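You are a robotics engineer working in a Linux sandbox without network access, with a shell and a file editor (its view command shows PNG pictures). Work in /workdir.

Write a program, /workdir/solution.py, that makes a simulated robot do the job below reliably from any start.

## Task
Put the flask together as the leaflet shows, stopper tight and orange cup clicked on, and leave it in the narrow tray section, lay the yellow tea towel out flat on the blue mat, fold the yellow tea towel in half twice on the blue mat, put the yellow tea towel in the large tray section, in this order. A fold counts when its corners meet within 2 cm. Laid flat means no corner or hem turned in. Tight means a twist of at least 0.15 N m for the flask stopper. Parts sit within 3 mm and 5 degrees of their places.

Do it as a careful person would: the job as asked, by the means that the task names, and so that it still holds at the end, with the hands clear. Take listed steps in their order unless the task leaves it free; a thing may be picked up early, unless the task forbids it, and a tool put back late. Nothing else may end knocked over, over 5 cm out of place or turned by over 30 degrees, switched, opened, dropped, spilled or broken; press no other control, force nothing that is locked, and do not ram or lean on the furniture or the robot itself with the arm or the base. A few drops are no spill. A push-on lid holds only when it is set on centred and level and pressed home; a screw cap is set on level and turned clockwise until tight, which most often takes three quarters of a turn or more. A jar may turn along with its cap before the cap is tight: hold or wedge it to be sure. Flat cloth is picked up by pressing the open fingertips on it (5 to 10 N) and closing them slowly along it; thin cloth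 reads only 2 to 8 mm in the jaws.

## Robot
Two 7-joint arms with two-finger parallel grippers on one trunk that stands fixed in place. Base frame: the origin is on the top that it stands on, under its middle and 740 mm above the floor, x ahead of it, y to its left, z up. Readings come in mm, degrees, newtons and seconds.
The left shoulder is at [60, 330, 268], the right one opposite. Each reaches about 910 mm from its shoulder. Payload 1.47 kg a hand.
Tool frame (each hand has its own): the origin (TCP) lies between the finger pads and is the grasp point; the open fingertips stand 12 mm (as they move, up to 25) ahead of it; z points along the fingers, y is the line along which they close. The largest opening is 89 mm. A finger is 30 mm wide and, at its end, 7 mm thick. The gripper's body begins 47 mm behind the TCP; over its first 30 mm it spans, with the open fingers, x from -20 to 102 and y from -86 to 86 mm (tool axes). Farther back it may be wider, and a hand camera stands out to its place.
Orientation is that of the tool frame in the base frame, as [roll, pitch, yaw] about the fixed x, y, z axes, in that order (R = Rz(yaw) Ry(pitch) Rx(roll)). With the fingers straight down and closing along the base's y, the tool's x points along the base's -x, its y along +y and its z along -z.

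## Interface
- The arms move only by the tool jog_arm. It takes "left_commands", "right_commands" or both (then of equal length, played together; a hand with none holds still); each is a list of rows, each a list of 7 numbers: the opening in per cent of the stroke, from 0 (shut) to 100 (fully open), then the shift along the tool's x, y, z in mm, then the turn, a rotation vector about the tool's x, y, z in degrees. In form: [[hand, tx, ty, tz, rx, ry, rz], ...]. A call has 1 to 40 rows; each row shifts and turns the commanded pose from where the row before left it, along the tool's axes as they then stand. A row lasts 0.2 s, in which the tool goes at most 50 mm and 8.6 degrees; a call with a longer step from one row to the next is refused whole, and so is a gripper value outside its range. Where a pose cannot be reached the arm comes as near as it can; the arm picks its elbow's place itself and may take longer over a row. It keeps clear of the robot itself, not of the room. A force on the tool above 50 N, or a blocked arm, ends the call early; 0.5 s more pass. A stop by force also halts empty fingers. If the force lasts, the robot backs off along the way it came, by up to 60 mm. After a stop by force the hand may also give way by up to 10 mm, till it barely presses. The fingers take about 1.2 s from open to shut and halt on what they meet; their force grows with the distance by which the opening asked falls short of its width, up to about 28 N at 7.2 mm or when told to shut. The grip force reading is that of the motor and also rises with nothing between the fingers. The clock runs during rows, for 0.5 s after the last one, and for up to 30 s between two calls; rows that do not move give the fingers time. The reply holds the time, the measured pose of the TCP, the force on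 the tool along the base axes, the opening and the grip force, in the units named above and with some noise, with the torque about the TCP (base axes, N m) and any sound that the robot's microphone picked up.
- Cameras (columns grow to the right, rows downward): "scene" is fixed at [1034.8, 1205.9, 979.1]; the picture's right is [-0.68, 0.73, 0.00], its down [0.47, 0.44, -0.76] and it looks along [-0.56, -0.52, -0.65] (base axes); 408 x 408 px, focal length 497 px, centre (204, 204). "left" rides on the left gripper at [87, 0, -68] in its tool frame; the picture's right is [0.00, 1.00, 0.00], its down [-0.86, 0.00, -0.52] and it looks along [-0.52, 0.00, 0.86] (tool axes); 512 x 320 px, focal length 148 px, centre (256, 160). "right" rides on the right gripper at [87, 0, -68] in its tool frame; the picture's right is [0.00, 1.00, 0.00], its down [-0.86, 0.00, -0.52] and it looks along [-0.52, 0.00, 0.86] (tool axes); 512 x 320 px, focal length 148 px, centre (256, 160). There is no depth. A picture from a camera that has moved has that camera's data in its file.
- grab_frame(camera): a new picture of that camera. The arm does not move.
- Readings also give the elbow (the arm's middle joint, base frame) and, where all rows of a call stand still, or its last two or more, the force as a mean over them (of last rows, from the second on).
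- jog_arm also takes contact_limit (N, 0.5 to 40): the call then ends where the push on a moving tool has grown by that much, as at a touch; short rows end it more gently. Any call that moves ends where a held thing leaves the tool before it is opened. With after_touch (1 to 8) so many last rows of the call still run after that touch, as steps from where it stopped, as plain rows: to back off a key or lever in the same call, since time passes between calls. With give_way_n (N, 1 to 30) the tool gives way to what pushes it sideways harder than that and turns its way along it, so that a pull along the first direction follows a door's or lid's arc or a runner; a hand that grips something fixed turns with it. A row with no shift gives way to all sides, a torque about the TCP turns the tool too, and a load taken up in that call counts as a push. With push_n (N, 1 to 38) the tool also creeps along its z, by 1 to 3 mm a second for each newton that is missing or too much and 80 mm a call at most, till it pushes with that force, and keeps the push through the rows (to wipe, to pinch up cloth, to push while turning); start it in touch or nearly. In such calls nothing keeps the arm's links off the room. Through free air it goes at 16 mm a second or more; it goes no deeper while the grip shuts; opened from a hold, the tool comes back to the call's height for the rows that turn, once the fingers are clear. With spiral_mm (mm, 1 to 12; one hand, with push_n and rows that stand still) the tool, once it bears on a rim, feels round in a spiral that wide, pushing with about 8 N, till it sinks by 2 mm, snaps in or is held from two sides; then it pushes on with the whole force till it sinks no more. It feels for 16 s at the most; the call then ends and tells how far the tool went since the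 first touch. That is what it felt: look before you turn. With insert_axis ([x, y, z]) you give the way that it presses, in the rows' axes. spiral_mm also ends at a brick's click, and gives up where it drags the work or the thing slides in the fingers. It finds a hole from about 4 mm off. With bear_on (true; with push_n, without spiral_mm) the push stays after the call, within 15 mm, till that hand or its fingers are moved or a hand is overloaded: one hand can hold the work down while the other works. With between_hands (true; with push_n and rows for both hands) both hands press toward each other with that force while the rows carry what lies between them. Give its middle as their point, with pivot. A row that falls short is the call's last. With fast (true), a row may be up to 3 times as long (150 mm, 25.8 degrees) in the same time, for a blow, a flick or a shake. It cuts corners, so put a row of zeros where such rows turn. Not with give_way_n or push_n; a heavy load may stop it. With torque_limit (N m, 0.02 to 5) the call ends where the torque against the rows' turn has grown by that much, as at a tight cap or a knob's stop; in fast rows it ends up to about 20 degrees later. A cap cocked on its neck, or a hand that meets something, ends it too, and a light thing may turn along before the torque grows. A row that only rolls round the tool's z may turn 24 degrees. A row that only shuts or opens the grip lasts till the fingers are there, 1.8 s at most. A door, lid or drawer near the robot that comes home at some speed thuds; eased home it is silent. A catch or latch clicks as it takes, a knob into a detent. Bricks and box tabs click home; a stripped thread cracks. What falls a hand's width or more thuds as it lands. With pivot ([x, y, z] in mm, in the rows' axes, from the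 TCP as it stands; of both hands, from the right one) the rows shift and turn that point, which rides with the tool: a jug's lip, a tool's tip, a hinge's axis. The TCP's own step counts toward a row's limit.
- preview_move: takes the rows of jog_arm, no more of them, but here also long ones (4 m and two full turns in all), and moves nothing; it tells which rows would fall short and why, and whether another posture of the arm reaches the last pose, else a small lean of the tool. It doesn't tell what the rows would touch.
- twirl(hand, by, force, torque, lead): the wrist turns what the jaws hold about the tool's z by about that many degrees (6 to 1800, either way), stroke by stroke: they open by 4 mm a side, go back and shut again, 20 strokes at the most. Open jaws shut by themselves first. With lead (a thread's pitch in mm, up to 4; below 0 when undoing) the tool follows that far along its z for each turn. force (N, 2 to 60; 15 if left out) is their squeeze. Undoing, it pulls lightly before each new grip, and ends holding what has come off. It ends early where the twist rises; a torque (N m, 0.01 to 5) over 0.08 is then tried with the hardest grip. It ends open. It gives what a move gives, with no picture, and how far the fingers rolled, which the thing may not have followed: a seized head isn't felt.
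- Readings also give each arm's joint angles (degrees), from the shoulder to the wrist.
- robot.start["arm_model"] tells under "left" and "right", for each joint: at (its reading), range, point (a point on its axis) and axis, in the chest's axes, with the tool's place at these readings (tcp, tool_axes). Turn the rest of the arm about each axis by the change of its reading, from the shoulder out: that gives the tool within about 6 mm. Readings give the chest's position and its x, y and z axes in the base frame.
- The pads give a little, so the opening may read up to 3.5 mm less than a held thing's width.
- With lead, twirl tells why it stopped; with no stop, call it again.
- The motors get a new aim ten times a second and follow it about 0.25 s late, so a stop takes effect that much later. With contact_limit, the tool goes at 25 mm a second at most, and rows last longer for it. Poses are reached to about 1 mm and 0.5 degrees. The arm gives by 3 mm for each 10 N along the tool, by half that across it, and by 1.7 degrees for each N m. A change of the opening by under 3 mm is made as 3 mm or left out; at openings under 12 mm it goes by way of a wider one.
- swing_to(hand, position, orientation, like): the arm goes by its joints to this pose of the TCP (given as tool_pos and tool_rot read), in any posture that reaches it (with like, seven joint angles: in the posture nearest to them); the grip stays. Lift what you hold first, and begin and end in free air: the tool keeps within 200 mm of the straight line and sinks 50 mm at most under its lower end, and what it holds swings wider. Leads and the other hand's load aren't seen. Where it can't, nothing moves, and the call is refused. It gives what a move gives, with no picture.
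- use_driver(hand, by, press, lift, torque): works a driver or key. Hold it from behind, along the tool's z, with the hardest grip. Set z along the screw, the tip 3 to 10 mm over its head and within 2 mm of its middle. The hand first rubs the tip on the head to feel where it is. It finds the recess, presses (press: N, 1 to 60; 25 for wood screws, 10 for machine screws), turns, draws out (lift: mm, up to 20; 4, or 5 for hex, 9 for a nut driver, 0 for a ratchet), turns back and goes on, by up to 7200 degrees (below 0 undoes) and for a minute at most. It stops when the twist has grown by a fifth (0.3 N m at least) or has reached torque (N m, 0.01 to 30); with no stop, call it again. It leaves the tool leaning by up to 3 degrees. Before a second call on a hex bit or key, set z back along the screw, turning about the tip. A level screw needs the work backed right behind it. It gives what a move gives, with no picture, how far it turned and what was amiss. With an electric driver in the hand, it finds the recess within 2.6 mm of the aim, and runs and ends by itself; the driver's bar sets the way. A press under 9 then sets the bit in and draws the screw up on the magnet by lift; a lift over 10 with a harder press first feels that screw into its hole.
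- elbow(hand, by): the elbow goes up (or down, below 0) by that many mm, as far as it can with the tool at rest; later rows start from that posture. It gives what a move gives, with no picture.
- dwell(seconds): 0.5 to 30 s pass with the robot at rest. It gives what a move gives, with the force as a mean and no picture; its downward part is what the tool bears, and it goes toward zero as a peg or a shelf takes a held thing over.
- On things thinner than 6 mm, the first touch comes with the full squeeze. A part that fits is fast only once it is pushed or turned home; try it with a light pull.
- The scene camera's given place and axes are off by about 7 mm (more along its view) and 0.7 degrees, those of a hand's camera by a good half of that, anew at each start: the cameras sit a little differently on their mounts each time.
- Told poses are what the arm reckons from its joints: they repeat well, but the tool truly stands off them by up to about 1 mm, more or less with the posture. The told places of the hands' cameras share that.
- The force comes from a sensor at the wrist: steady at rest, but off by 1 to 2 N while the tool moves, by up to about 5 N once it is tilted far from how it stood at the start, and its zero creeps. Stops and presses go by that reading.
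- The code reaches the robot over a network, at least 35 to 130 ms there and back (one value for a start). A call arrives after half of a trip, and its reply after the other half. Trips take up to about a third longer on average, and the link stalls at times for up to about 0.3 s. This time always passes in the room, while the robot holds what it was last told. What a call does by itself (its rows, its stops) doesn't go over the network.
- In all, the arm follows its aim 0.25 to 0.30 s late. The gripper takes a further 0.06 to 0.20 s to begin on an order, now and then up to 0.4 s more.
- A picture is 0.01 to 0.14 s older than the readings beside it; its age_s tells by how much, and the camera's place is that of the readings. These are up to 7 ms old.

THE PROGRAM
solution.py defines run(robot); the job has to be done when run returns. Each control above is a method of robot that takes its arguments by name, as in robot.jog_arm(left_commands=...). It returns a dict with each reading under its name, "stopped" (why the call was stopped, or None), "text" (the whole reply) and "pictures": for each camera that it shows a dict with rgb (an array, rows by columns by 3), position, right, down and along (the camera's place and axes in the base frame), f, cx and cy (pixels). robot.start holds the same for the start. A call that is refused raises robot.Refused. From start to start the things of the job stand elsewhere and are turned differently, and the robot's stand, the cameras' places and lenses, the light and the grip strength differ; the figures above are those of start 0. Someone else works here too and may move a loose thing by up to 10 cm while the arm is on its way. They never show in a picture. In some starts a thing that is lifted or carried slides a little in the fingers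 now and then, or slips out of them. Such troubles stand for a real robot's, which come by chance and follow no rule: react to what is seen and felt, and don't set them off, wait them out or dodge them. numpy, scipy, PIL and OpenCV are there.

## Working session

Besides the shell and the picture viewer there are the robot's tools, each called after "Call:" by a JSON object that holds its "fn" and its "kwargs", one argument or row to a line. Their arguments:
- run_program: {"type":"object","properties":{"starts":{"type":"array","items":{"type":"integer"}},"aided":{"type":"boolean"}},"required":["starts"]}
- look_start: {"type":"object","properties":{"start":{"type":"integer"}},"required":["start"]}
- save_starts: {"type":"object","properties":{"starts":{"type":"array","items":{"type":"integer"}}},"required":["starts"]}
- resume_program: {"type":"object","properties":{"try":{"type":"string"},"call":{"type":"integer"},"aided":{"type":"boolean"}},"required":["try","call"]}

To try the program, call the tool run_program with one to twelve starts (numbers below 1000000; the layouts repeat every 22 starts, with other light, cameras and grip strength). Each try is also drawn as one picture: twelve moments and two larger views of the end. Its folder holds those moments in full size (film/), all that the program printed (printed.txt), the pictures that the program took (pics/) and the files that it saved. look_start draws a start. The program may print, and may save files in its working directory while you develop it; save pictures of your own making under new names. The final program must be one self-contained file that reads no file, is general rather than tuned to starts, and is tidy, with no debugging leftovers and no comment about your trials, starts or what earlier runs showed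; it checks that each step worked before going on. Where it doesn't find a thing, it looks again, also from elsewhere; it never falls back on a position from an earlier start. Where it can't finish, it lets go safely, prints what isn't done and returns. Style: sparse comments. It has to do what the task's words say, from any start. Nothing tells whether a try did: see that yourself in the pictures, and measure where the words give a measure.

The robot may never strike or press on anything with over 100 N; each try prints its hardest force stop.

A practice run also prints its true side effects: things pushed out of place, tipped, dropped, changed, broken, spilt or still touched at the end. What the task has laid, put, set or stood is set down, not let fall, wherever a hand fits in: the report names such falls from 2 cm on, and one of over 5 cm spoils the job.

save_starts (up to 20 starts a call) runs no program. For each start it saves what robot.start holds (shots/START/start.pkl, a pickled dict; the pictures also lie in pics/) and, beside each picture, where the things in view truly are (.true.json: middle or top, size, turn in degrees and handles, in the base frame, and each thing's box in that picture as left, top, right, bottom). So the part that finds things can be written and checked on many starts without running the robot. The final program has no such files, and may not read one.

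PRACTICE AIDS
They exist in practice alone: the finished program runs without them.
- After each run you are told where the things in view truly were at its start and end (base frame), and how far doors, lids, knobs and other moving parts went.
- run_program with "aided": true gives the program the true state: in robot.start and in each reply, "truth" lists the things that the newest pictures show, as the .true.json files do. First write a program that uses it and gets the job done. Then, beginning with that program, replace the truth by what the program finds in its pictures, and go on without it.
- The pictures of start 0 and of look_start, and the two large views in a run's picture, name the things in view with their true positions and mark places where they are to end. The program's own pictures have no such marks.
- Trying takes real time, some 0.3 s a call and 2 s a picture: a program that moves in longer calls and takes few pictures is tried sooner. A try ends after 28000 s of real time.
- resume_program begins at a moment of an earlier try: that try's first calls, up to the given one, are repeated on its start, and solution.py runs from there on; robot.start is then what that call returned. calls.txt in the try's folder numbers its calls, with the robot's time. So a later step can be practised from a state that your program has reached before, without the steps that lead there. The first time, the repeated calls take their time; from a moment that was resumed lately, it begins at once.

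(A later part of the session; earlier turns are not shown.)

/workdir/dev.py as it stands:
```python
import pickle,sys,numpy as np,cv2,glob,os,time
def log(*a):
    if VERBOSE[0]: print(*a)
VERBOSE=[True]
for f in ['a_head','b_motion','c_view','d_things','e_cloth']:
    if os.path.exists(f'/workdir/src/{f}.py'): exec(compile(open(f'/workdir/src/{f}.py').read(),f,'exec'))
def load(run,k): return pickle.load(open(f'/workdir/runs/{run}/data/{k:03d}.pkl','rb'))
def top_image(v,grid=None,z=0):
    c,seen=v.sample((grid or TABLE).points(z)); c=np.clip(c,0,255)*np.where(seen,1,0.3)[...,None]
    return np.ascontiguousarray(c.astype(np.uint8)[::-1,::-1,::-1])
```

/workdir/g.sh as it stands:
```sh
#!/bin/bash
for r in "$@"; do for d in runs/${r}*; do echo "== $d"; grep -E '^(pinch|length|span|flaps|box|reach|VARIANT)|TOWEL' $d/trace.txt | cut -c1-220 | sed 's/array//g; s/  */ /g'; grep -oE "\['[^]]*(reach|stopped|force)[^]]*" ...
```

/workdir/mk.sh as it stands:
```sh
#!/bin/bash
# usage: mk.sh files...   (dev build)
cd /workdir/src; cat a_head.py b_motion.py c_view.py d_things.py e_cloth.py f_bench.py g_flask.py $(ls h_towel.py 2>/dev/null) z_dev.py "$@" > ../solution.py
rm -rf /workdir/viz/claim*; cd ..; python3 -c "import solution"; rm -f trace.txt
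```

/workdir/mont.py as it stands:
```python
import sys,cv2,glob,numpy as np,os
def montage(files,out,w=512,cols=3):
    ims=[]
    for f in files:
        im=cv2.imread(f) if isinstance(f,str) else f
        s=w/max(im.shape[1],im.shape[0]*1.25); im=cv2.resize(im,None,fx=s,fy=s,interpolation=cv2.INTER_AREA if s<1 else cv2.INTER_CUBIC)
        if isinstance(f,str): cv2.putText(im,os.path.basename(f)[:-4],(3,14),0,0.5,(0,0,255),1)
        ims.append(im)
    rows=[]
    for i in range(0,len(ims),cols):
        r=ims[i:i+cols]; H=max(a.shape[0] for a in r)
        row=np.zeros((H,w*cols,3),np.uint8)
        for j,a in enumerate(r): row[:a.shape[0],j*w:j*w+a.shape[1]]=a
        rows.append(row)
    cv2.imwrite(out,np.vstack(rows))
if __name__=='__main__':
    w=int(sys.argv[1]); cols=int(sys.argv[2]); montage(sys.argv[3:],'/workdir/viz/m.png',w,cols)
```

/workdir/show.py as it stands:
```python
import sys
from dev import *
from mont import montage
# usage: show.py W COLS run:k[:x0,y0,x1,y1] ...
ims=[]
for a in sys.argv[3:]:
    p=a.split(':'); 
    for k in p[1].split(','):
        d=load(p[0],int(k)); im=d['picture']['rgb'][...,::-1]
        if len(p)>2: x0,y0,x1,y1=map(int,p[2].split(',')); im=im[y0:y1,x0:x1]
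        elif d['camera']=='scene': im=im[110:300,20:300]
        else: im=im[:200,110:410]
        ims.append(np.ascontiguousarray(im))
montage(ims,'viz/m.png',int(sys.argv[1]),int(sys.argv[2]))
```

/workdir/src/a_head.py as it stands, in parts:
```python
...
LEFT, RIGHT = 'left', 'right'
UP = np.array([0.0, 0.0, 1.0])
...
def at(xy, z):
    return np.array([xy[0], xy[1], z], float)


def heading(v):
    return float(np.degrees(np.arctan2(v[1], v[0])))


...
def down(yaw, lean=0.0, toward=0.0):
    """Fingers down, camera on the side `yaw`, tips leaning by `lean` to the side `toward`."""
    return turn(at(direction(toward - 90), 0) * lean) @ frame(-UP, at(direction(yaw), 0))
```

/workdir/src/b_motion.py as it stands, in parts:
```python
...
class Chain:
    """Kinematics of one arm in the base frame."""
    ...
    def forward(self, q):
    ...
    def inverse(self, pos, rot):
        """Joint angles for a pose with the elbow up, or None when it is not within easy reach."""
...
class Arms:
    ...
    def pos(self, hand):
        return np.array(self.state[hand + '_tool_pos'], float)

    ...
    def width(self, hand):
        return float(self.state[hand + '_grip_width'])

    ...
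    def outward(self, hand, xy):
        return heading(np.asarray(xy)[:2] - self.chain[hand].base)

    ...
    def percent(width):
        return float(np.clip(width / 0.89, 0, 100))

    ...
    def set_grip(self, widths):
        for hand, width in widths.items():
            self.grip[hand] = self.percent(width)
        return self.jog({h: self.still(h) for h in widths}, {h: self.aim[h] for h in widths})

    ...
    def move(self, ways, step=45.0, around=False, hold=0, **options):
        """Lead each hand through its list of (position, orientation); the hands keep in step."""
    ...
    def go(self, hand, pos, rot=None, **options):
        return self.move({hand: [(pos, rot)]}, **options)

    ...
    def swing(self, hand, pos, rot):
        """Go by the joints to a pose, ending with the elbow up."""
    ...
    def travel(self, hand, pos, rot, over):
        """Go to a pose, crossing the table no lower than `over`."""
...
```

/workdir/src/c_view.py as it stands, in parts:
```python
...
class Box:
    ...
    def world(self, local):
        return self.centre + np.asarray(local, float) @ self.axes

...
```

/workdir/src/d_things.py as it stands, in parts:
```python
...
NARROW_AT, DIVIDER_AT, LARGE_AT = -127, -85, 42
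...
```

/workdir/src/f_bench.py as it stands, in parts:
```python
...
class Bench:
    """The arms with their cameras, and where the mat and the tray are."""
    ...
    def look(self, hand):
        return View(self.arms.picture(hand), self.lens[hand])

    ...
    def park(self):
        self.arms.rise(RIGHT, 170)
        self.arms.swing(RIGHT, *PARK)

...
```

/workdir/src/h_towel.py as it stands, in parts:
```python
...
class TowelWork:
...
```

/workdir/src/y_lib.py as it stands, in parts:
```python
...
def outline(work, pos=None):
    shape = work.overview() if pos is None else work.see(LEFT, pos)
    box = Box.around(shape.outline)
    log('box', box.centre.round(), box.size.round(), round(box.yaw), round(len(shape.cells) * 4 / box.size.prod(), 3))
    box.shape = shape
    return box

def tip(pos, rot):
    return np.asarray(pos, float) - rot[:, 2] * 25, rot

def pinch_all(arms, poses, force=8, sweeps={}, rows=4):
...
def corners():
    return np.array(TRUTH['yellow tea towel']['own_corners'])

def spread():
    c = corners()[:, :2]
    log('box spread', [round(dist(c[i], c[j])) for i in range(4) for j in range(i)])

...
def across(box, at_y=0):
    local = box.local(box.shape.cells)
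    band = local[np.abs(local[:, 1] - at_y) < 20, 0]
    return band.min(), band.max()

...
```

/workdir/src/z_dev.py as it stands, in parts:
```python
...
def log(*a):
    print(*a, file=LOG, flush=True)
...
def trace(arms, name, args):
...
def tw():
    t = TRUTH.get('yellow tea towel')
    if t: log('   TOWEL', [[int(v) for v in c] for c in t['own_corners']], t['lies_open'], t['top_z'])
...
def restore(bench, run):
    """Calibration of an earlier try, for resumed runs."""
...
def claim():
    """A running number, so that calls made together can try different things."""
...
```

View /workdir/viz/m.png

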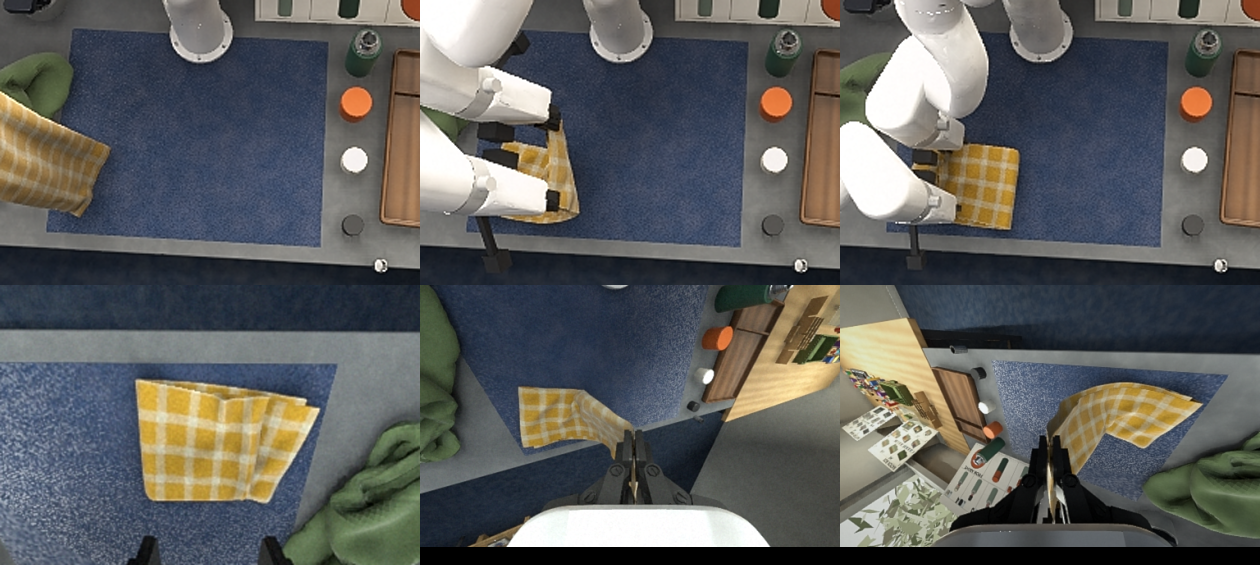

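```bash
cd /workdir
cat src/x8.py src/x9.py | sed -n '/^def run/,/^$/p'; cat src/x10.py; ./g.sh 012; cut -c1-50 runs/012_start2/calls.txt | sed -n '60,90p' | tr '\n' ';'; python3 show.py 640 2 024_start2:1,2
```

```text
def run(robot):
    bench = Bench(robot); arms = bench.arms
    restore(bench, '011_start2')
    opening, inx, force, rows = [(30, 18, 7, 4), (40, 22, 7, 4), (24, 15, 9, 4), (40, 12, 7, 8)][claim() % 4]
    work = TowelWork(bench)
    mid = 335
    for way in (-1, 1, 1, 1):
        shape = work.overview()
        box = Box.around(shape.outline)
        log('box', box.centre.round(), box.size.round(), round(box.yaw), round(len(shape.cells) * 4 / box.size.prod(), 3))
        for hand, side in ((LEFT, 1), (RIGHT, -1)):
            corner = shape.farthest(shape.centre - 1000 * unit((way, side)))
            for k in range(4):
                xy = corner - np.array([way * (inx + 6 * k), side * (17 + 3 * k)]) @ box.axes
                if pinch(arms, hand, xy, 90 + box.yaw, opening + 8 * k, force, rows):
                    break
                arms.rise(hand, 70)
        bench.look(LEFT); bench.look(RIGHT); tw()
        span = dist(arms.pos(LEFT)[:2], arms.pos(RIGHT)[:2]) - 10
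        arms.move({h: [(at(arms.pos(h), 100), None)] for h in (LEFT, RIGHT)})
        lead(arms, [(400, 300)], span, mid, hold=1)
        arms.move({h: [(arms.aim[h][0] + (0, s * 25, 0), None)] for h, s in ((LEFT, 1), (RIGHT, -1))}, step=4, contact_limit=2)
        span = arms.pos(LEFT)[1] - arms.pos(RIGHT)[1] - 4
        log('span', span, arms.width(LEFT), arms.width(RIGHT))
        lead(arms, [(540, 300)], span, mid, hold=3)
        bench.look('scene')
        lead(arms, [(540, 200), (450, 130), (300, 50), (220, 20), (180, 14)], span, mid, step=25)
        arms.set_grip({LEFT: 40, RIGHT: 40})
        arms.move({h: [(arms.pos(h) + (-10, 0, 25), None), (arms.pos(h) + (-10, 0, 90), None)] for h in (LEFT, RIGHT)})
        bench.park()
    shape = work.overview()
    box = Box.around(shape.outline)
    log('box', box.centre.round(), box.size.round(), round(box.yaw), round(len(shape.cells) * 4 / box.size.prod(), 3))

def run(robot):
    bench = Bench(robot); arms = bench.arms
    restore(bench, '011_start2')
    work = TowelWork(bench)
    mid = 335
    box = outline(work)
    for hand, side in ((LEFT, 1), (RIGHT, -1)):
        pinch(arms, hand, box.world((0, side * (box.size[1] / 2 - 24))), 90 + box.yaw, 44, 7, 3)
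        arms.go(hand, arms.pos(hand) + UP * 6)
    span = dist(arms.pos(LEFT)[:2], arms.pos(RIGHT)[:2])
    lead(arms, [(box.centre[0], 145)], span, mid, step=20, hold=2)
    bench.look('scene'); tw()
    log('forces', arms.force(LEFT), arms.force(RIGHT))
    lead(arms, [(470, 145), (455, 115), (400, 60), (340, 20), (300, 8)], span, mid, step=20)
    arms.set_grip({LEFT: 30, RIGHT: 30})
    arms.move({h: [(arms.pos(h) + (-15, 0, 8), None), (arms.pos(h) + (-25, 0, 90), None)] for h in (LEFT, RIGHT)}, 25)
    bench.park()
    box = outline(work)
    pinch(arms, LEFT, box.centre, box.yaw, 60, 9, 4)
    x, y = box.centre
    arms.move({LEFT: [reach(arms, LEFT, (x, y, 225), 0)]}, 20, hold=2)
    bench.look('scene'); tw()
    arms.move({LEFT: [reach(arms, LEFT, (x, y, z), 0) for y, z in ((200, 225), (220, 185), (300, 100), (400, 35), (480, 10))]}, 20)
    arms.set_grip({LEFT: 36})
    arms.move({LEFT: [(arms.pos(LEFT) + (0, 15, 8), None), (arms.pos(LEFT) + (0, 25, 90), None)]}, 25)
    box = outline(work, (345, 380, 200))

def run(robot):
    bench = Bench(robot); arms = bench.arms
    arms.set_grip({LEFT: 50, RIGHT: 50})
    for lean, y in ((0, 200), (10, 200), (0, 289)):
        arms.swing(LEFT, (302, y, 110), down(-168))
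        arms.swing(RIGHT, (470, y - 130, 110), down(0, -lean, 0))
        for x in (460, 440, 425, 412, 400, 390, 380):
            ok = arms.go(RIGHT, (x, y, 110), step=20, contact_limit=8 if x < 430 else 30)
            log('gap', lean, y, x - 302, ok, arms.pos(RIGHT), arms.pos(LEFT), arms.state['text'].split('\n')[-3:] if not ok else '')
            if not ok and x < 430: break
        bench.look('scene')
        arms.go(RIGHT, (470, y - 130, 110))
== runs/012_start2
VARIANT 0 01:09:36
 TOWEL [[457, 113, 14], [167, 134, 11], [230, 544, 2], [471, 517, 3]] 0.9 25.0
box [322. 341.] [299. 447.] -4 0.899
pinch left [231. 542.] 86 30 7 4 width 8.3 c2@2 7.2
pinch right [179. 146.] 86 30 7 4 width 2.0 c1@16 2.6
 TOWEL [[446, 106, 3], [174, 144, 1], [233, 539, 2], [471, 517, 2]] 0.88 25.0
span 417.7 2.4 1.5
 TOWEL [[450, 124, 4], [158, 134, 2], [180, 541, 2], [446, 560, 6]] 0.97 19.0
box [306. 343.] [302. 442.] -1 0.967
pinch left [428. 545.] 89 30 7 4 width 0.0 c3@23 7.8
pinch left [422. 542.] 89 38 7 4 width 2.7 c3@30 7.0
pinch right [428. 137.] 89 30 7 4 width 0.0 c0@25 6.8
pinch right [422. 140.] 89 38 7 4 width 2.7 c0@32 7.0
 TOWEL [[436, 128, 2], [174, 134, 2], [181, 543, 2], [438, 560, 2]] 0.93 17.0
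span 406.20000000000005 2.7 2.7
 TOWEL [[186, 121, 8], [420, 124, 19], [418, 548, 18], [193, 552, 12]] 0.9 19.0
box [293. 337.] [277. 448.] 0 0.968
pinch left [402. 539.] 90 30 7 4 width 2.0 c2@18 3.0
pinch right [398. 131.] 90 30 7 4 width 2.4 c1@23 2.6
 TOWEL [[202, 125, 11], [414, 125, 2], [415, 552, 2], [211, 554, 14]] 0.85 16.0
span 410.59999999999997 2.0 2.4
 TOWEL [[428, 113, 6], [187, 122, 15], [175, 546, 31], [435, 548, 4]] 0.9 31.0
box [296. 333.] [284. 445.] -1 0.946
pinch left [414. 533.] 89 30 7 4 width 0.0 c3@25 6.8
pinch left [408. 531.] 89 38 7 4 width 2.4 c3@32 2.8
pinch right [406. 125.] 89 30 7 4 width 0.0 c0@24 2.8
pinch right [400. 129.] 89 38 7 4 width 2.4 c0@31 2.6
 TOWEL [[415, 117, 2], [210, 126, 15], [194, 548, 34], [424, 547, 2]] 0.84 34.0
span 404.70000000000005 2.4 2.4
 TOWEL [[188, 121, 9], [427, 127, 5], [419, 560, 6], [185, 552, 13]] 0.91 13.0
box [290. 341.] [278. 446.] 1 0.97
['stopped in row 1 (left hand): the held thing left the tool; the commanded pose is now the measured one'
['stopped in row 1 (right hand): the held thing left the tool; the commanded pose is now the measured one'
['right hand out of reach, approached as far as the arm can: row 1 (row 1: the arm would meet the other arm; short by 14.0 mm and 0.0 degrees)'
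['stopped in row 1 (left hand): the held thing left the tool; the commanded pose is now the measured one'
['stopped in row 1 (right hand): the held thing left the tool; the commanded pose is now the measured one'
['right hand out of reach, approached as far as the arm can: row 1 (row 1: the arm would meet the other arm; short by 14.0 mm and 0.0 degrees)'
60 119.1 s swing_to;61 119.1 s grab_frame;62 120.5 s swing_to;63 120.6 s grab_frame;64 122.4 s swing_to;65 123.8 s jog_arm;66 125.4 s jog_arm;67 127.0 s jog_arm;68 134.2 s jog_arm;69 135.9 s swing_to;70 137.3 s jog_arm;71 138.9 s jog_arm;72 140.5 s jog_arm;73 143.1 s jog_arm;74 143.1 s grab_frame;75 143.2 s grab_frame;76 144.8 s jog_arm;77 147.6 s jog_arm;78 149.4 s jog_arm;79 151.7 s jog_arm;80 151.7 s grab_frame;81 156.8 s jog_arm;82 158.3 s jog_arm;83 159.6 s jog_arm;84 160.3 s jog_arm;85 162.0 s swing_to;86 163.9 s swing_to;87 164.0 s grab_frame;88 166.0 s swing_to;89 167.4 s jog_arm;90 169.0 s jog_arm;
```

View /workdir/viz/m.png

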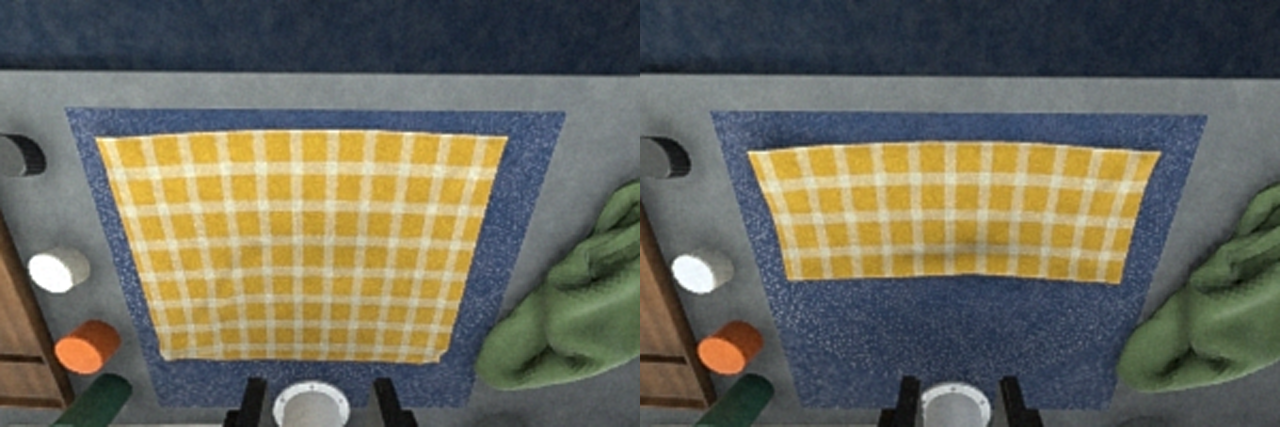

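```bash
cd /workdir && grep -n grab runs/024_start2/calls.txt | tail -8 | cut -c1-40 | tr '\n' ';'; cat > src/y_fold2.py <<'E'

class Pair:
    def __init__(self, arms, half):
        self.arms, self.half = arms, half
    def rot(self, h, xy, lean):
        yaw = max(180, self.arms.outward(LEFT, xy) + 193) if h == LEFT else 0
        return down(yaw, lean, 90)
    def along(self, marks, step=25, **options):
        arms = self.arms
        ways = {LEFT: [], RIGHT: []}
        for x, y, z, lean in marks:
            for h, s in ((LEFT, -1), (RIGHT, 1)):
                p = np.array([x + s * self.half, y, z])
                ways[h].append(tip(p, self.rot(h, p, lean if h == RIGHT else lean * 0.25)))
                if arms.chain[h].inverse(*ways[h][-1]) is None: log('reach', h, p.round())
        arms.move(ways, step, **options)
        log('box at', [(arms.pos(h) + 25 * arms.rot(h)[:, 2]).round() for h in ways], [arms.width(h) for h in ways])

def fold2(bench, work, depth=44, opening=56, back=41):
    arms = bench.arms
    box = outline(work)
    low, high = across(box, -box.size[1] / 2 + 30)
    local = box.local(box.shape.cells)
    def end_at(x):
        return local[np.abs(local[:, 0] - x) < 10, 1].min() + 3
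    mid = (low + high) / 2
    pair = Pair(arms, 61)
    xs = {LEFT: mid - 61, RIGHT: mid + 61}
    n = -box.axes[1]
    poses = {}
    for h in xs:
        xy = box.world((xs[h], end_at(xs[h]))) + n * (opening / 2 - depth)
        poses[h] = tip(at(xy, 8), pair.rot(h, xy, 3))
    arms.grip.update(dict.fromkeys(poses, arms.percent(opening)))
    arms.travel(LEFT, poses[LEFT][0] + UP * 50, poses[LEFT][1], over=110)
    arms.swing(RIGHT, poses[RIGHT][0] + (30, -130, 60), poses[RIGHT][1])
    arms.move({RIGHT: [(poses[RIGHT][0] + (8, -60, 50), None), (poses[RIGHT][0] + UP * 50, None)]})
    pinch_all(arms, poses, 8, dict.fromkeys(poses, -n * (opening - 6) / 2), rows=6)
    arms.move({h: [(arms.pos(h) + UP * 25, None)] for h in poses}, 15, hold=2)
    arms.aim = {h: (arms.pos(h), arms.rot(h)) for h in poses}
    x = 386
    pair.along([(370, 170, 100, 0), (x, 120, 300, 0), (x, 70, 425, 0)], hold=4)
    bench.look('scene'); tw()
    pair.along([(x, 85, 405, 0), (x, 135, 365, 8), (x, 190, 315, 16), (x, 330, 175, 32)])
    bench.look(LEFT); bench.look(RIGHT); bench.look('scene'); tw()
    c = corners()
    end = np.sort(c[:, 1])[0]
    pair.along([(x, end + 190, 150, 24), (x, end + 130, 110, 12), (x, end + 70, 55, 4), (x, end + back, 22, 0)])
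    bench.look('scene'); tw(); spread()

def leave(bench, work):
    arms = bench.arms
    arms.move({h: [(at(arms.pos(h), 100), None)] for h in (LEFT, RIGHT)}, 25)
    arms.go(RIGHT, arms.pos(RIGHT) + (20, -150, 50))
    bench.park()
    box = outline(work, (360, 220, 220)); spread()
    return box
E
cat > src/x18.py <<'E'

def run(robot):
    bench = Bench(robot); arms = bench.arms
    restore(bench, '011_start2')
    work = TowelWork(bench)
    fold2(bench, work)
    arms.set_grip({LEFT: 80, RIGHT: 80})
    bench.look(RIGHT); tw()
    leave(bench, work)
E
./mk.sh y_lib.py y_fold2.py x18.py
```

```text
89:89 164.9 s grab_frame;104:104 196.4 s grab_frame;115:115 222.6 s grab_frame;117:117 225.9 s grab_frame;118:118 226.0 s grab_frame;119:119 226.1 s grab_frame;121:121 229.5 s grab_frame;129:129 241.7 s grab_frame;
```

Call:
{"fn": "resume_program", "kwargs": {
  "try": "024_start2",
  "call": 103,
  "aided": true
}}

```text
start 2: the program ran to its end; ended at 241 s after 28 calls; force stops 0; side effects: none; picture: runs/025_start2/film.png
truly, at the start (base frame, mm): narrow tray section top [130.0, 823.0, 6.0], turned 86.0 degrees; flask body middle [106.0, 649.0, 68.0], turned -89.0 degrees; tea strainer middle [500.0, 694.0, 21.0], turned 52.0 degrees; white cup middle [308.0, 642.0, 20.0], turned 81.0 degrees; flask stopper middle [429.0, 644.0, 16.0], turned 40.0 degrees; orange cup middle [199.0, 641.0, 26.0], turned -113.0 degrees; yellow tea towel middle [230.0, 400.0, 20.0], its own corners [[256.0, 375.0, 2.0], [186.0, 320.0, 2.0], [237.0, 408.0, 27.0], [278.0, 554.0, 2.0]], 26% lying open; blue mat top [267.0, 327.0, 1.0], turned 90.0 degrees; large tray section top [299.0, 812.0, 6.0], turned 86.0 degrees; flask leaflet middle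 [-73.0, 646.0, 133.0], turned 91.0 degrees; picnic tray middle [257.0, 815.0, 14.0], turned 86.0 degrees; green shorts middle [281.0, -72.0, 30.0], its own corners (two of the hem, then the upper outer ends) [[232.0, -30.0, 1.0], [252.0, -138.0, 1.0], [270.0, -158.0, 35.0], [178.0, -68.0, 2.0]], the middle of its top edge [308.0, -154.0, 49.0], 23% lying open
truly, at the end (base frame, mm): narrow tray section top [130.0, 823.0, 6.0], turned 86.0 degrees; flask body middle [106.0, 649.0, 68.0], turned -89.0 degrees; tea strainer middle [500.0, 694.0, 21.0], turned 52.0 degrees; white cup middle [308.0, 642.0, 20.0], turned 81.0 degrees; flask stopper middle [429.0, 644.0, 16.0], turned 40.0 degrees; orange cup middle [199.0, 641.0, 26.0], turned -113.0 degrees; yellow tea towel middle [406.0, 176.0, 7.0], its own corners [[453.0, 128.0, 41.0], [447.0, 118.0, 23.0], [487.0, 189.0, 5.0], [493.0, 190.0, 9.0]], 23% lying open; blue mat top [267.0, 327.0, 1.0], turned 90.0 degrees; large tray section top [299.0, 812.0, 6.0], turned 86.0 degrees; green shorts middle [281.0, -72.0, 30.0], its own corners (two of the hem, then the upper outer ends) [[232.0, -30.0, 1.0], [252.0, -138.0, 1.0], [270.0, -158.0, 35.0], [178.0, -68.0, 2.0]], the middle of its top edge [308.0, -154.0, 49.0], 23% lying open; folded beige shorts middle [286.0, -433.0, 24.0], turned 91.0 degrees; folded blue shorts middle [294.0, -430.0, 8.0], turned 89.0 degrees
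```

```bash
cd /workdir && ./g.sh 025; grep -n grab runs/025_start2/calls.txt | tail -8 | cut -c1-40 | tr '\n' ';'; python3 show.py 420 3 025_start2:2,5,6,8 025_start2:4,7:0,0,512,320
```

```text
== runs/025_start2
 TOWEL [[438, 112, 12], [436, 114, 2], [411, 537, 16], [436, 544, 26]] 0.5 26.0
box [367. 332.] [160. 452.] 0 0.945
pinch [(4.1, ([304.3, 148.5, 26.9])), (3.6, ([425.5, 149.9, 28. ]))] None
box at [([325., 117., 307.]), ([447., 111., 319.])] [3.2, 3.6]
 TOWEL [[450, 110, 343], [448, 110, 320], [445, 280, 18], [467, 286, 28]] 0.21 343.0
box at [([326., 102., 351.]), ([447., 95., 371.])] [3.2, 3.6]
 TOWEL [[449, 95, 394], [448, 94, 371], [467, 186, 14], [489, 196, 17]] 0.12 394.0
box at [([323., 136., 21.]), ([447., 135., 24.])] [3.2, 3.6]
 TOWEL [[449, 135, 46], [448, 134, 24], [487, 189, 5], [493, 190, 9]] 0.22 46.0
box spread [1, 66, 67, 70, 72, 6]
 TOWEL [[453, 128, 41], [447, 118, 23], [487, 189, 5], [493, 190, 9]] 0.23 41.0
 TOWEL [[453, 128, 41], [447, 118, 23], [487, 189, 5], [493, 190, 9]] 0.23 41.0
box [401. 181.] [186. 180.] 7 0.909
box spread [12, 70, 81, 74, 85, 6]
['left hand out of reach, approached as far as the arm can: row 14 (row 14: the arm would meet the other arm; short by 13.0 mm and 0.0 degrees)'
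['left hand out of reach, approached as far as the arm can: row 3 (row 3: the arm would meet the other arm; short by 13.0 mm and 0.0 degrees)'
105:105 197.2 s grab_frame;116:116 221.9 s grab_frame;118:118 223.2 s grab_frame;119:119 223.3 s grab_frame;120:120 223.4 s grab_frame;122:122 228.2 s grab_frame;124:124 230.3 s grab_frame;131:131 241.1 s grab_frame;
```

View /workdir/viz/m.png

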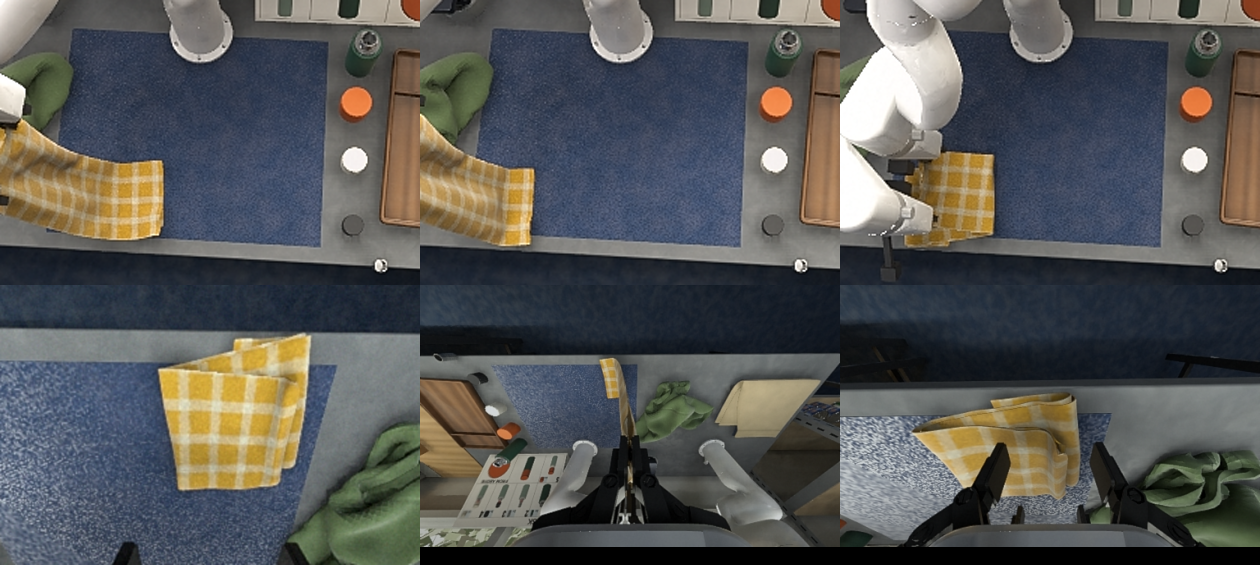

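```bash
cd /workdir && cat > t_clear.py <<'E'
from dev import *
import re
def load_chains():
    s = pickle.load(open('/workdir/shots/1/start.pkl', 'rb'))
    return {h: Chain(s['arm_model'][h], np.array(s['chest position'])) for h in (LEFT, RIGHT)}
C=load_chains()
def links(h,q):
    p,r,pts,ax=C[h].forward(np.array(q,float))
    z=r[:,2]
    wrist=pts[5]
    fl=p-z*172
    top=p-z*(172+97)
    fore0=wrist-ax[4]*np.sign(ax[4]@(wrist-pts[3]))*300
    return dict(upper=(pts[1],pts[2]),fore=(fore0,wrist),wr=(wrist,top),hand=(top,p-z*100))
def gap(ql,qr):
    a,b=links(LEFT,ql),links(RIGHT,qr)
    s=np.linspace(0,1,25)[:,None]
    out={}
    for i,(u,v) in a.items():
        for j,(w,x) in b.items():
            out[i+'-'+j]=np.linalg.norm((u+(v-u)*s)[:,None]-(w+(x-w)*s),axis=2).min()
    return [(k,round(v)) for k,v in sorted(out.items(),key=lambda kv:kv[1])[:3]]
if __name__=='__main__':
    p,r,pts,ax=C[LEFT].forward(C[LEFT].inverse(np.array([400,330,100.]),down(0))); print(p,pts.round(),ax.round(2),C[LEFT].range.T)
    for run in ('016','017','021','022','023','024','025'):
        for l in open(f'runs/{run}_start2/trace.txt'):
            m=re.findall(r'q\[([^\]]*)\]',l)
            if len(m)==2:
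                g=gap(*[eval(x) for x in m])
                if g[0][1]<116 or 'other arm' in l: print(run,l[2:9],g,'FAIL' if 'other arm' in l else '',re.findall(r'F\[[^\]]*\]',l)[0])
E
python3 t_clear.py
```

```text
[399.99547965 330.00000021  99.99810792] [[ 60. 330. 268.]
 [ 60. 330. 268.]
 [ -2. 330. 555.]
 [ 49. 330. 566.]
 [324. 330. 347.]
 [324. 330. 347.]
 [400. 330. 250.]] [[ 0.    0.   -1.  ]
 [-0.    1.    0.  ]
 [ 0.21  0.   -0.98]
 [-0.    1.   -0.  ]
 [-0.62 -0.    0.78]
 [-0.    1.    0.  ]
 [-0.   -0.    1.  ]] [[-175. -116. -175.   -3. -175.  -95. -175.]
 [ 175.  118.  175.  181.  175.  178.  175.]]
016 [223.4| [('hand-fore', 112), ('hand-wr', 112), ('wr-fore', 114)]  F[1.2,-0.4,0.4]
016 [224.8| [('hand-fore', 112), ('hand-wr', 112), ('wr-fore', 113)]  F[0.1,0.5,-0.1]
016 [226.3| [('hand-fore', 113), ('hand-wr', 113), ('wr-fore', 116)]  F[0.3,0.4,-0.2]
017 [221.1| [('hand-fore', 93), ('wr-fore', 94), ('hand-wr', 95)]  F[0.3,0.3,-0.3]
017 [225.6| [('hand-fore', 111), ('hand-wr', 111), ('wr-fore', 112)]  F[-0.2,-1.1,2.1]
017 [227.0| [('hand-fore', 111), ('hand-wr', 111), ('wr-fore', 112)]  F[0.3,0.2,-0.1]
017 [228.5| [('hand-fore', 111), ('hand-wr', 111), ('wr-fore', 113)]  F[0.4,0.3,-0.4]
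021 [212.6| [('hand-hand', 115), ('hand-wr', 151), ('hand-fore', 153)]  F[-4.9,0.8,8.5]
021 [216.4| [('hand-hand', 100), ('wr-hand', 162), ('hand-wr', 165)]  F[0.3,0.3,-0.3]
021 [220.4| [('hand-fore', 99), ('hand-wr', 99), ('wr-fore', 103)] FAIL F[1.1,-0.1,-1.6]
021 [221.9| [('hand-fore', 99), ('hand-wr', 99), ('wr-fore', 103)]  F[-2.4,0.0,0.3]
021 [223.5| [('hand-fore', 114), ('hand-wr', 114), ('hand-hand', 117)]  F[-2.6,0.4,0.2]
022 [218.6| [('hand-hand', 114), ('hand-wr', 151), ('hand-fore', 153)]  F[-4.2,-1.4,8.1]
022 [220.0| [('hand-hand', 115), ('hand-wr', 151), ('hand-fore', 154)]  F[-4.5,-1.0,-2.2]
022 [226.0| [('hand-hand', 103), ('hand-wr', 144), ('wr-hand', 144)]  F[1.5,9.1,-0.8]
022 [230.5| [('hand-hand', 115), ('hand-wr', 164), ('hand-fore', 168)]  F[1.8,0.2,-0.3]
023 [227.3| [('hand-hand', 113), ('hand-wr', 136), ('hand-fore', 136)]  F[3.6,0.4,-0.5]
024 [205.3| [('hand-fore', 97), ('hand-wr', 97), ('wr-fore', 98)]  F[0.1,0.2,0.0]
024 [207.5| [('hand-fore', 99), ('hand-wr', 99), ('wr-fore', 100)]  F[0.0,0.4,-0.3]
024 [209.1| [('hand-wr', 105), ('hand-fore', 105), ('wr-fore', 106)]  F[-3.1,-0.6,8.1]
024 [215.9| [('hand-wr', 105), ('hand-fore', 106), ('wr-wr', 107)]  F[-0.8,0.4,13.7]
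024 [217.3| [('hand-wr', 100), ('hand-fore', 100), ('wr-wr', 102)]  F[0.5,0.0,-0.2]
024 [222.5| [('hand-wr', 103), ('hand-fore', 103), ('wr-wr', 106)]  F[0.5,0.4,-0.5]
024 [225.9| [('hand-fore', 93), ('hand-wr', 93), ('wr-fore', 95)] FAIL F[0.6,-0.1,-0.7]
024 [229.4| [('hand-wr', 107), ('hand-fore', 108), ('wr-wr', 109)]  F[0.2,0.6,0.2]
024 [231.1| [('hand-wr', 100), ('hand-fore', 101), ('wr-wr', 103)]  F[0.4,0.3,0.0]
024 [232.9| [('hand-wr', 99), ('hand-fore', 99), ('wr-wr', 101)]  F[0.2,0.2,-0.1]
025 [206.9| [('hand-wr', 96), ('hand-fore', 96), ('wr-fore', 98)]  F[0.1,0.3,-0.4]
025 [208.3| [('hand-wr', 101), ('hand-fore', 101), ('wr-fore', 104)]  F[0.3,0.2,0.0]
025 [209.9| [('hand-wr', 96), ('hand-fore', 97), ('wr-wr', 97)]  F[-4.0,-0.9,9.7]
025 [216.7| [('hand-wr', 105), ('hand-fore', 106), ('wr-fore', 108)]  F[0.8,-3.5,8.0]
025 [218.1| [('hand-wr', 102), ('hand-fore', 102), ('wr-wr', 104)]  F[0.6,0.3,-0.1]
025 [221.9| [('wr-wr', 98), ('hand-wr', 98), ('wr-fore', 98)] FAIL F[1.5,0.0,0.0]
025 [223.2| [('wr-fore', 93), ('wr-wr', 93), ('hand-fore', 93)] FAIL F[2.7,0.1,0.6]
025 [228.2| [('hand-wr', 99), ('hand-fore', 99), ('wr-wr', 100)]  F[1.5,0.1,0.3]
025 [230.2| [('hand-fore', 100), ('hand-wr', 100), ('wr-fore', 101)]  F[0.0,0.3,-0.2]
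025 [231.5| [('hand-wr', 101), ('hand-fore', 101), ('wr-fore', 103)]  F[0.1,0.4,-0.3]
```

```bash
cd /workdir
cat > src/y_carry.py <<'E'

def take_end(bench, work, side, across_at=0, depth=44, opening=56, tilt=4):
    arms = bench.arms
    box = outline(work, (360, 220, 220)); spread()
    local = box.local(box.shape.cells)
    low, high = across(box, side * 70)
    x = (low + high) / 2 + across_at
    end = (side * local[np.abs(local[:, 0] - x) < 12, 1]).max() - 3
    n = side * box.axes[1]
    xy = box.world((x, side * end)) + n * (opening / 2 - depth)
    pose = tip(at(xy, 10), down(box.yaw, -tilt, heading(n)))
    arms.grip[LEFT] = arms.percent(opening)
    arms.travel(LEFT, pose[0] + UP * 50, pose[1], over=110)
    pinch_all(arms, {LEFT: pose}, 8, {LEFT: -n * (opening - 6) / 2}, rows=6)
    arms.go(LEFT, arms.pos(LEFT) + UP * 25, step=15, hold=2)
    arms.aim[LEFT] = arms.pos(LEFT), arms.rot(LEFT)
    return box

def to_tray(bench, side, height=200, length=176):
    """side: +1 if the packet was taken by its +y end."""
    arms, tray = bench.arms, bench.tray
    x, y = arms.pos(LEFT)[:2]
    arms.move({LEFT: [tip((x, y - side * 60, 110), down(0)), tip((x, y - side * 130, height), down(0))]}, 20, hold=3)
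    bench.look('scene'); tw()
    def mark(x, z): return tip(at(tray.world((LARGE_AT + x, 0)), z), down(tray.yaw - 90 * side))
    arms.move({LEFT: [tip((380, 450, height + 50), down(0)), tip((350, 640, height + 50), down(-45 * side)), mark(-60, height + 50)]}, 20, hold=3)
    arms.move({LEFT: [mark(-105, height)]}, 10, hold=3)
    bench.look('scene'); tw()
    arms.move({LEFT: [mark(-95, length - 10), mark(-30, length - 65), mark(40, 50), mark(75, 20)]}, 20)
    bench.look('scene'); tw(); spread()
    arms.set_grip({LEFT: 60})
    arms.move({LEFT: [mark(75, 60), mark(0, 150)]})
    bench.look(LEFT); tw(); spread()
E
cat > src/x19.py <<'E'

def run(robot):
    bench = Bench(robot); arms = bench.arms
    restore(bench, '011_start2')
    work = TowelWork(bench)
    side = [1, -1][claim()]
    take_end(bench, work, side)
    to_tray(bench, side)
E
./mk.sh y_lib.py y_carry.py x19.py
```

```text
(no output)
```

Call:
{"fn": "resume_program", "kwargs": {
  "try": "024_start2",
  "call": 128,
  "aided": true
}}

```text
start 2: the program ran to its end; ended at 274 s after 19 calls; force stops 0; side effects: none; picture: runs/026_start2/film.png
truly, at the start (base frame, mm): narrow tray section top [130.0, 823.0, 6.0], turned 86.0 degrees; flask body middle [106.0, 649.0, 68.0], turned -89.0 degrees; tea strainer middle [500.0, 694.0, 21.0], turned 52.0 degrees; white cup middle [308.0, 642.0, 20.0], turned 81.0 degrees; flask stopper middle [429.0, 644.0, 16.0], turned 40.0 degrees; orange cup middle [199.0, 641.0, 26.0], turned -113.0 degrees; yellow tea towel middle [230.0, 400.0, 20.0], its own corners [[256.0, 375.0, 2.0], [186.0, 320.0, 2.0], [237.0, 408.0, 27.0], [278.0, 554.0, 2.0]], 26% lying open; blue mat top [267.0, 327.0, 1.0], turned 90.0 degrees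; large tray section top [299.0, 812.0, 6.0], turned 86.0 degrees; flask leaflet middle [-73.0, 646.0, 133.0], turned 91.0 degrees; picnic tray middle [257.0, 815.0, 14.0], turned 86.0 degrees; green shorts middle [281.0, -72.0, 30.0], its own corners (two of the hem, then the upper outer ends) [[232.0, -30.0, 1.0], [252.0, -138.0, 1.0], [270.0, -158.0, 35.0], [178.0, -68.0, 2.0]], the middle of its top edge [308.0, -154.0, 49.0], 23% lying open
truly, at the end (base frame, mm): narrow tray section top [130.0, 823.0, 6.0], turned 86.0 degrees; flask body middle [106.0, 649.0, 68.0], turned -89.0 degrees; tea strainer middle [500.0, 694.0, 21.0], turned 52.0 degrees; white cup middle [308.0, 644.0, 20.0], turned 79.0 degrees; flask stopper middle [429.0, 644.0, 16.0], turned 40.0 degrees; orange cup middle [199.0, 641.0, 26.0], turned -113.0 degrees; yellow tea towel middle [283.0, 827.0, 22.0], its own corners [[241.0, 722.0, 9.0], [235.0, 837.0, 21.0], [185.0, 782.0, 12.0], [303.0, 768.0, 7.0]], 24% lying open; blue mat top [267.0, 327.0, 1.0], turned 90.0 degrees; large tray section top [299.0, 812.0, 6.0], turned 86.0 degrees; picnic tray middle [257.0, 815.0, 14.0], turned 86.0 degrees; green shorts middle [281.0, -72.0, 30.0], its own corners (two of the hem, then the upper outer ends) [[232.0, -30.0, 1.0], [252.0, -138.0, 1.0], [270.0, -158.0, 35.0], [178.0, -68.0, 2.0]], the middle of its top edge [308.0, -154.0, 49.0], 23% lying open; long divider middle [172.0, 1161.0, 27.0], turned 180.0 degrees; flask leaflet middle [-73.0, 646.0, 133.0], turned 91.0 degrees; short divider middle [172.0, 1193.0, 27.0], turned -180.0 degrees; folded beige shorts middle [286.0, -433.0, 24.0], turned 91.0 degrees; folded blue shorts middle [294.0, -430.0, 8.0], turned 89.0 degrees
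```

Call:
{"fn": "resume_program", "kwargs": {
  "try": "024_start2",
  "call": 128,
  "aided": true
}}

```text
start 2: the program ran to its end; ended at 273 s after 19 calls; force stops 0; side effects: none; picture: runs/027_start2/film.png
truly, at the start (base frame, mm): narrow tray section top [130.0, 823.0, 6.0], turned 86.0 degrees; flask body middle [106.0, 649.0, 68.0], turned -89.0 degrees; tea strainer middle [500.0, 694.0, 21.0], turned 52.0 degrees; white cup middle [308.0, 642.0, 20.0], turned 81.0 degrees; flask stopper middle [429.0, 644.0, 16.0], turned 40.0 degrees; orange cup middle [199.0, 641.0, 26.0], turned -113.0 degrees; yellow tea towel middle [230.0, 400.0, 20.0], its own corners [[256.0, 375.0, 2.0], [186.0, 320.0, 2.0], [237.0, 408.0, 27.0], [278.0, 554.0, 2.0]], 26% lying open; blue mat top [267.0, 327.0, 1.0], turned 90.0 degrees; large tray section top [299.0, 812.0, 6.0], turned 86.0 degrees; flask leaflet middle [-73.0, 646.0, 133.0], turned 91.0 degrees; picnic tray middle [257.0, 815.0, 14.0], turned 86.0 degrees; green shorts middle [281.0, -72.0, 30.0], its own corners (two of the hem, then the upper outer ends) [[232.0, -30.0, 1.0], [252.0, -138.0, 1.0], [270.0, -158.0, 35.0], [178.0, -68.0, 2.0]], the middle of its top edge [308.0, -154.0, 49.0], 23% lying open
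truly, at the end (base frame, mm): narrow tray section top [130.0, 823.0, 6.0], turned 86.0 degrees; flask body middle [106.0, 649.0, 68.0], turned -89.0 degrees; tea strainer middle [500.0, 694.0, 21.0], turned 52.0 degrees; flask stopper middle [429.0, 644.0, 16.0], turned 40.0 degrees; orange cup middle [199.0, 641.0, 26.0], turned -113.0 degrees; yellow tea towel middle [303.0, 746.0, 21.0], its own corners [[408.0, 651.0, 6.0], [397.0, 668.0, 1.0], [408.0, 861.0, 7.0], [297.0, 774.0, 11.0]], 31% lying open; blue mat top [267.0, 327.0, 1.0], turned 90.0 degrees; large tray section top [299.0, 812.0, 6.0], turned 86.0 degrees; picnic tray middle [257.0, 815.0, 14.0], turned 86.0 degrees; green shorts middle [281.0, -72.0, 30.0], its own corners (two of the hem, then the upper outer ends) [[232.0, -30.0, 1.0], [252.0, -138.0, 1.0], [270.0, -158.0, 35.0], [178.0, -68.0, 2.0]], the middle of its top edge [308.0, -154.0, 49.0], 23% lying open; flask leaflet middle [-73.0, 646.0, 133.0], turned 91.0 degrees; folded beige shorts middle [286.0, -433.0, 24.0], turned 91.0 degrees; folded blue shorts middle [294.0, -430.0, 8.0], turned 89.0 degrees
```

```bash
cd /workdir && ./g.sh 026 027; python3 show.py 420 3 026_start2:2,3:100,110,380,300 026_start2:5 027_start2:2,3:100,110,380,300 027_start2:5
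```

```text
== runs/026_start2
VARIANT 0 02:48:38
 TOWEL [[439, 147, 21], [426, 157, 6], [424, 119, 13], [443, 143, 5]] 0.25 27.0
box [368. 196.] [168. 235.] -3 0.885
box spread [16, 32, 38, 6, 22, 31]
pinch [(9.5, ([374.3, 271.5, 28.4]))] None
 TOWEL [[448, 123, 67], [404, 133, 30], [421, 120, 14], [439, 145, 4]] 0.1 218.0
 TOWEL [[165, 800, 66], [223, 836, 19], [196, 769, 17], [291, 767, 8]] 0.12 220.0
 TOWEL [[251, 725, 9], [236, 838, 21], [185, 784, 15], [305, 768, 7]] 0.2 63.0
box spread [114, 89, 74, 69, 98, 121]
 TOWEL [[241, 722, 9], [235, 837, 21], [185, 782, 12], [303, 768, 7]] 0.24 65.0
box spread [115, 82, 74, 77, 97, 119]
== runs/027_start2
VARIANT 1 02:51:27
 TOWEL [[439, 147, 21], [426, 157, 6], [424, 119, 13], [443, 143, 5]] 0.25 27.0
box [368. 196.] [168. 235.] -3 0.884
box spread [16, 32, 38, 6, 22, 31]
pinch [(10.4, ([366.3, 131.2, 29.1]))] None
 TOWEL [[456, 358, 11], [442, 333, 21], [417, 259, 163], [386, 230, 37]] 0.17 215.0
 TOWEL [[409, 651, 6], [398, 668, 2], [232, 862, 176], [282, 768, 66]] 0.28 218.0
 TOWEL [[408, 651, 6], [397, 668, 1], [404, 859, 7], [297, 774, 11]] 0.3 56.0
box spread [20, 208, 191, 166, 146, 137]
 TOWEL [[408, 651, 6], [397, 668, 1], [408, 861, 7], [297, 774, 11]] 0.31 56.0
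box spread [20, 210, 193, 166, 146, 141]
```

View /workdir/viz/m.png

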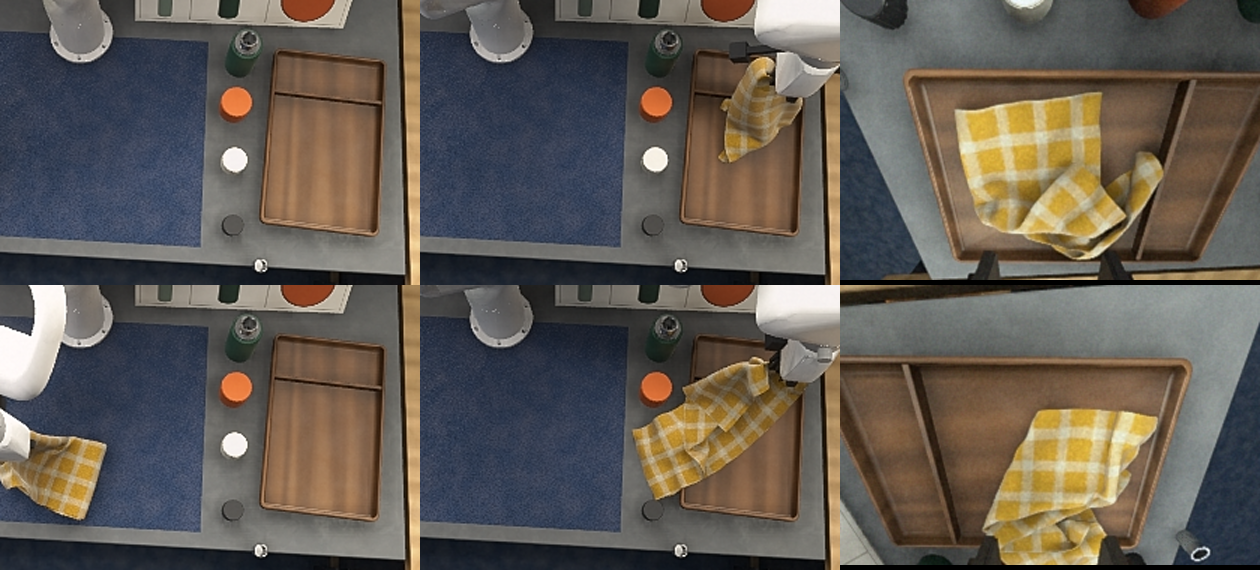

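```bash
cd /workdir
cat >> src/y_carry.py <<'E'

def drag_in(bench, high=62, step=15):
    arms, tray = bench.arms, bench.tray
    x, y = arms.pos(LEFT)[:2]
    side = 1 if tray.axes[1][1] > 0 else -1
    def mark(y, z): return tip(at(tray.world((LARGE_AT, side * y)), z), down(tray.yaw))
    arms.move({LEFT: [tip((x, y + 30, 20), down(0)), mark(-280, 20), mark(-190, 20)]}, 20)
    bench.look('scene'); tw(); spread()
    arms.move({LEFT: [mark(-150, high), mark(-80, high)]}, step)
    bench.look('scene'); tw(); spread()
    arms.move({LEFT: [mark(-30, 42), mark(40, 30), mark(72, 20)]}, step)
    bench.look('scene'); tw(); spread()
    arms.set_grip({LEFT: 40})
    arms.move({LEFT: [mark(72, 60), mark(0, 150)]})
    bench.look(LEFT); tw(); spread()
E
cat > src/x20.py <<'E'

def run(robot):
    bench = Bench(robot); arms = bench.arms
    restore(bench, '011_start2')
    work = TowelWork(bench)
    take_end(bench, work, 1)
    drag_in(bench)
E
./mk.sh y_lib.py y_carry.py x20.py
```

```text
(no output)
```

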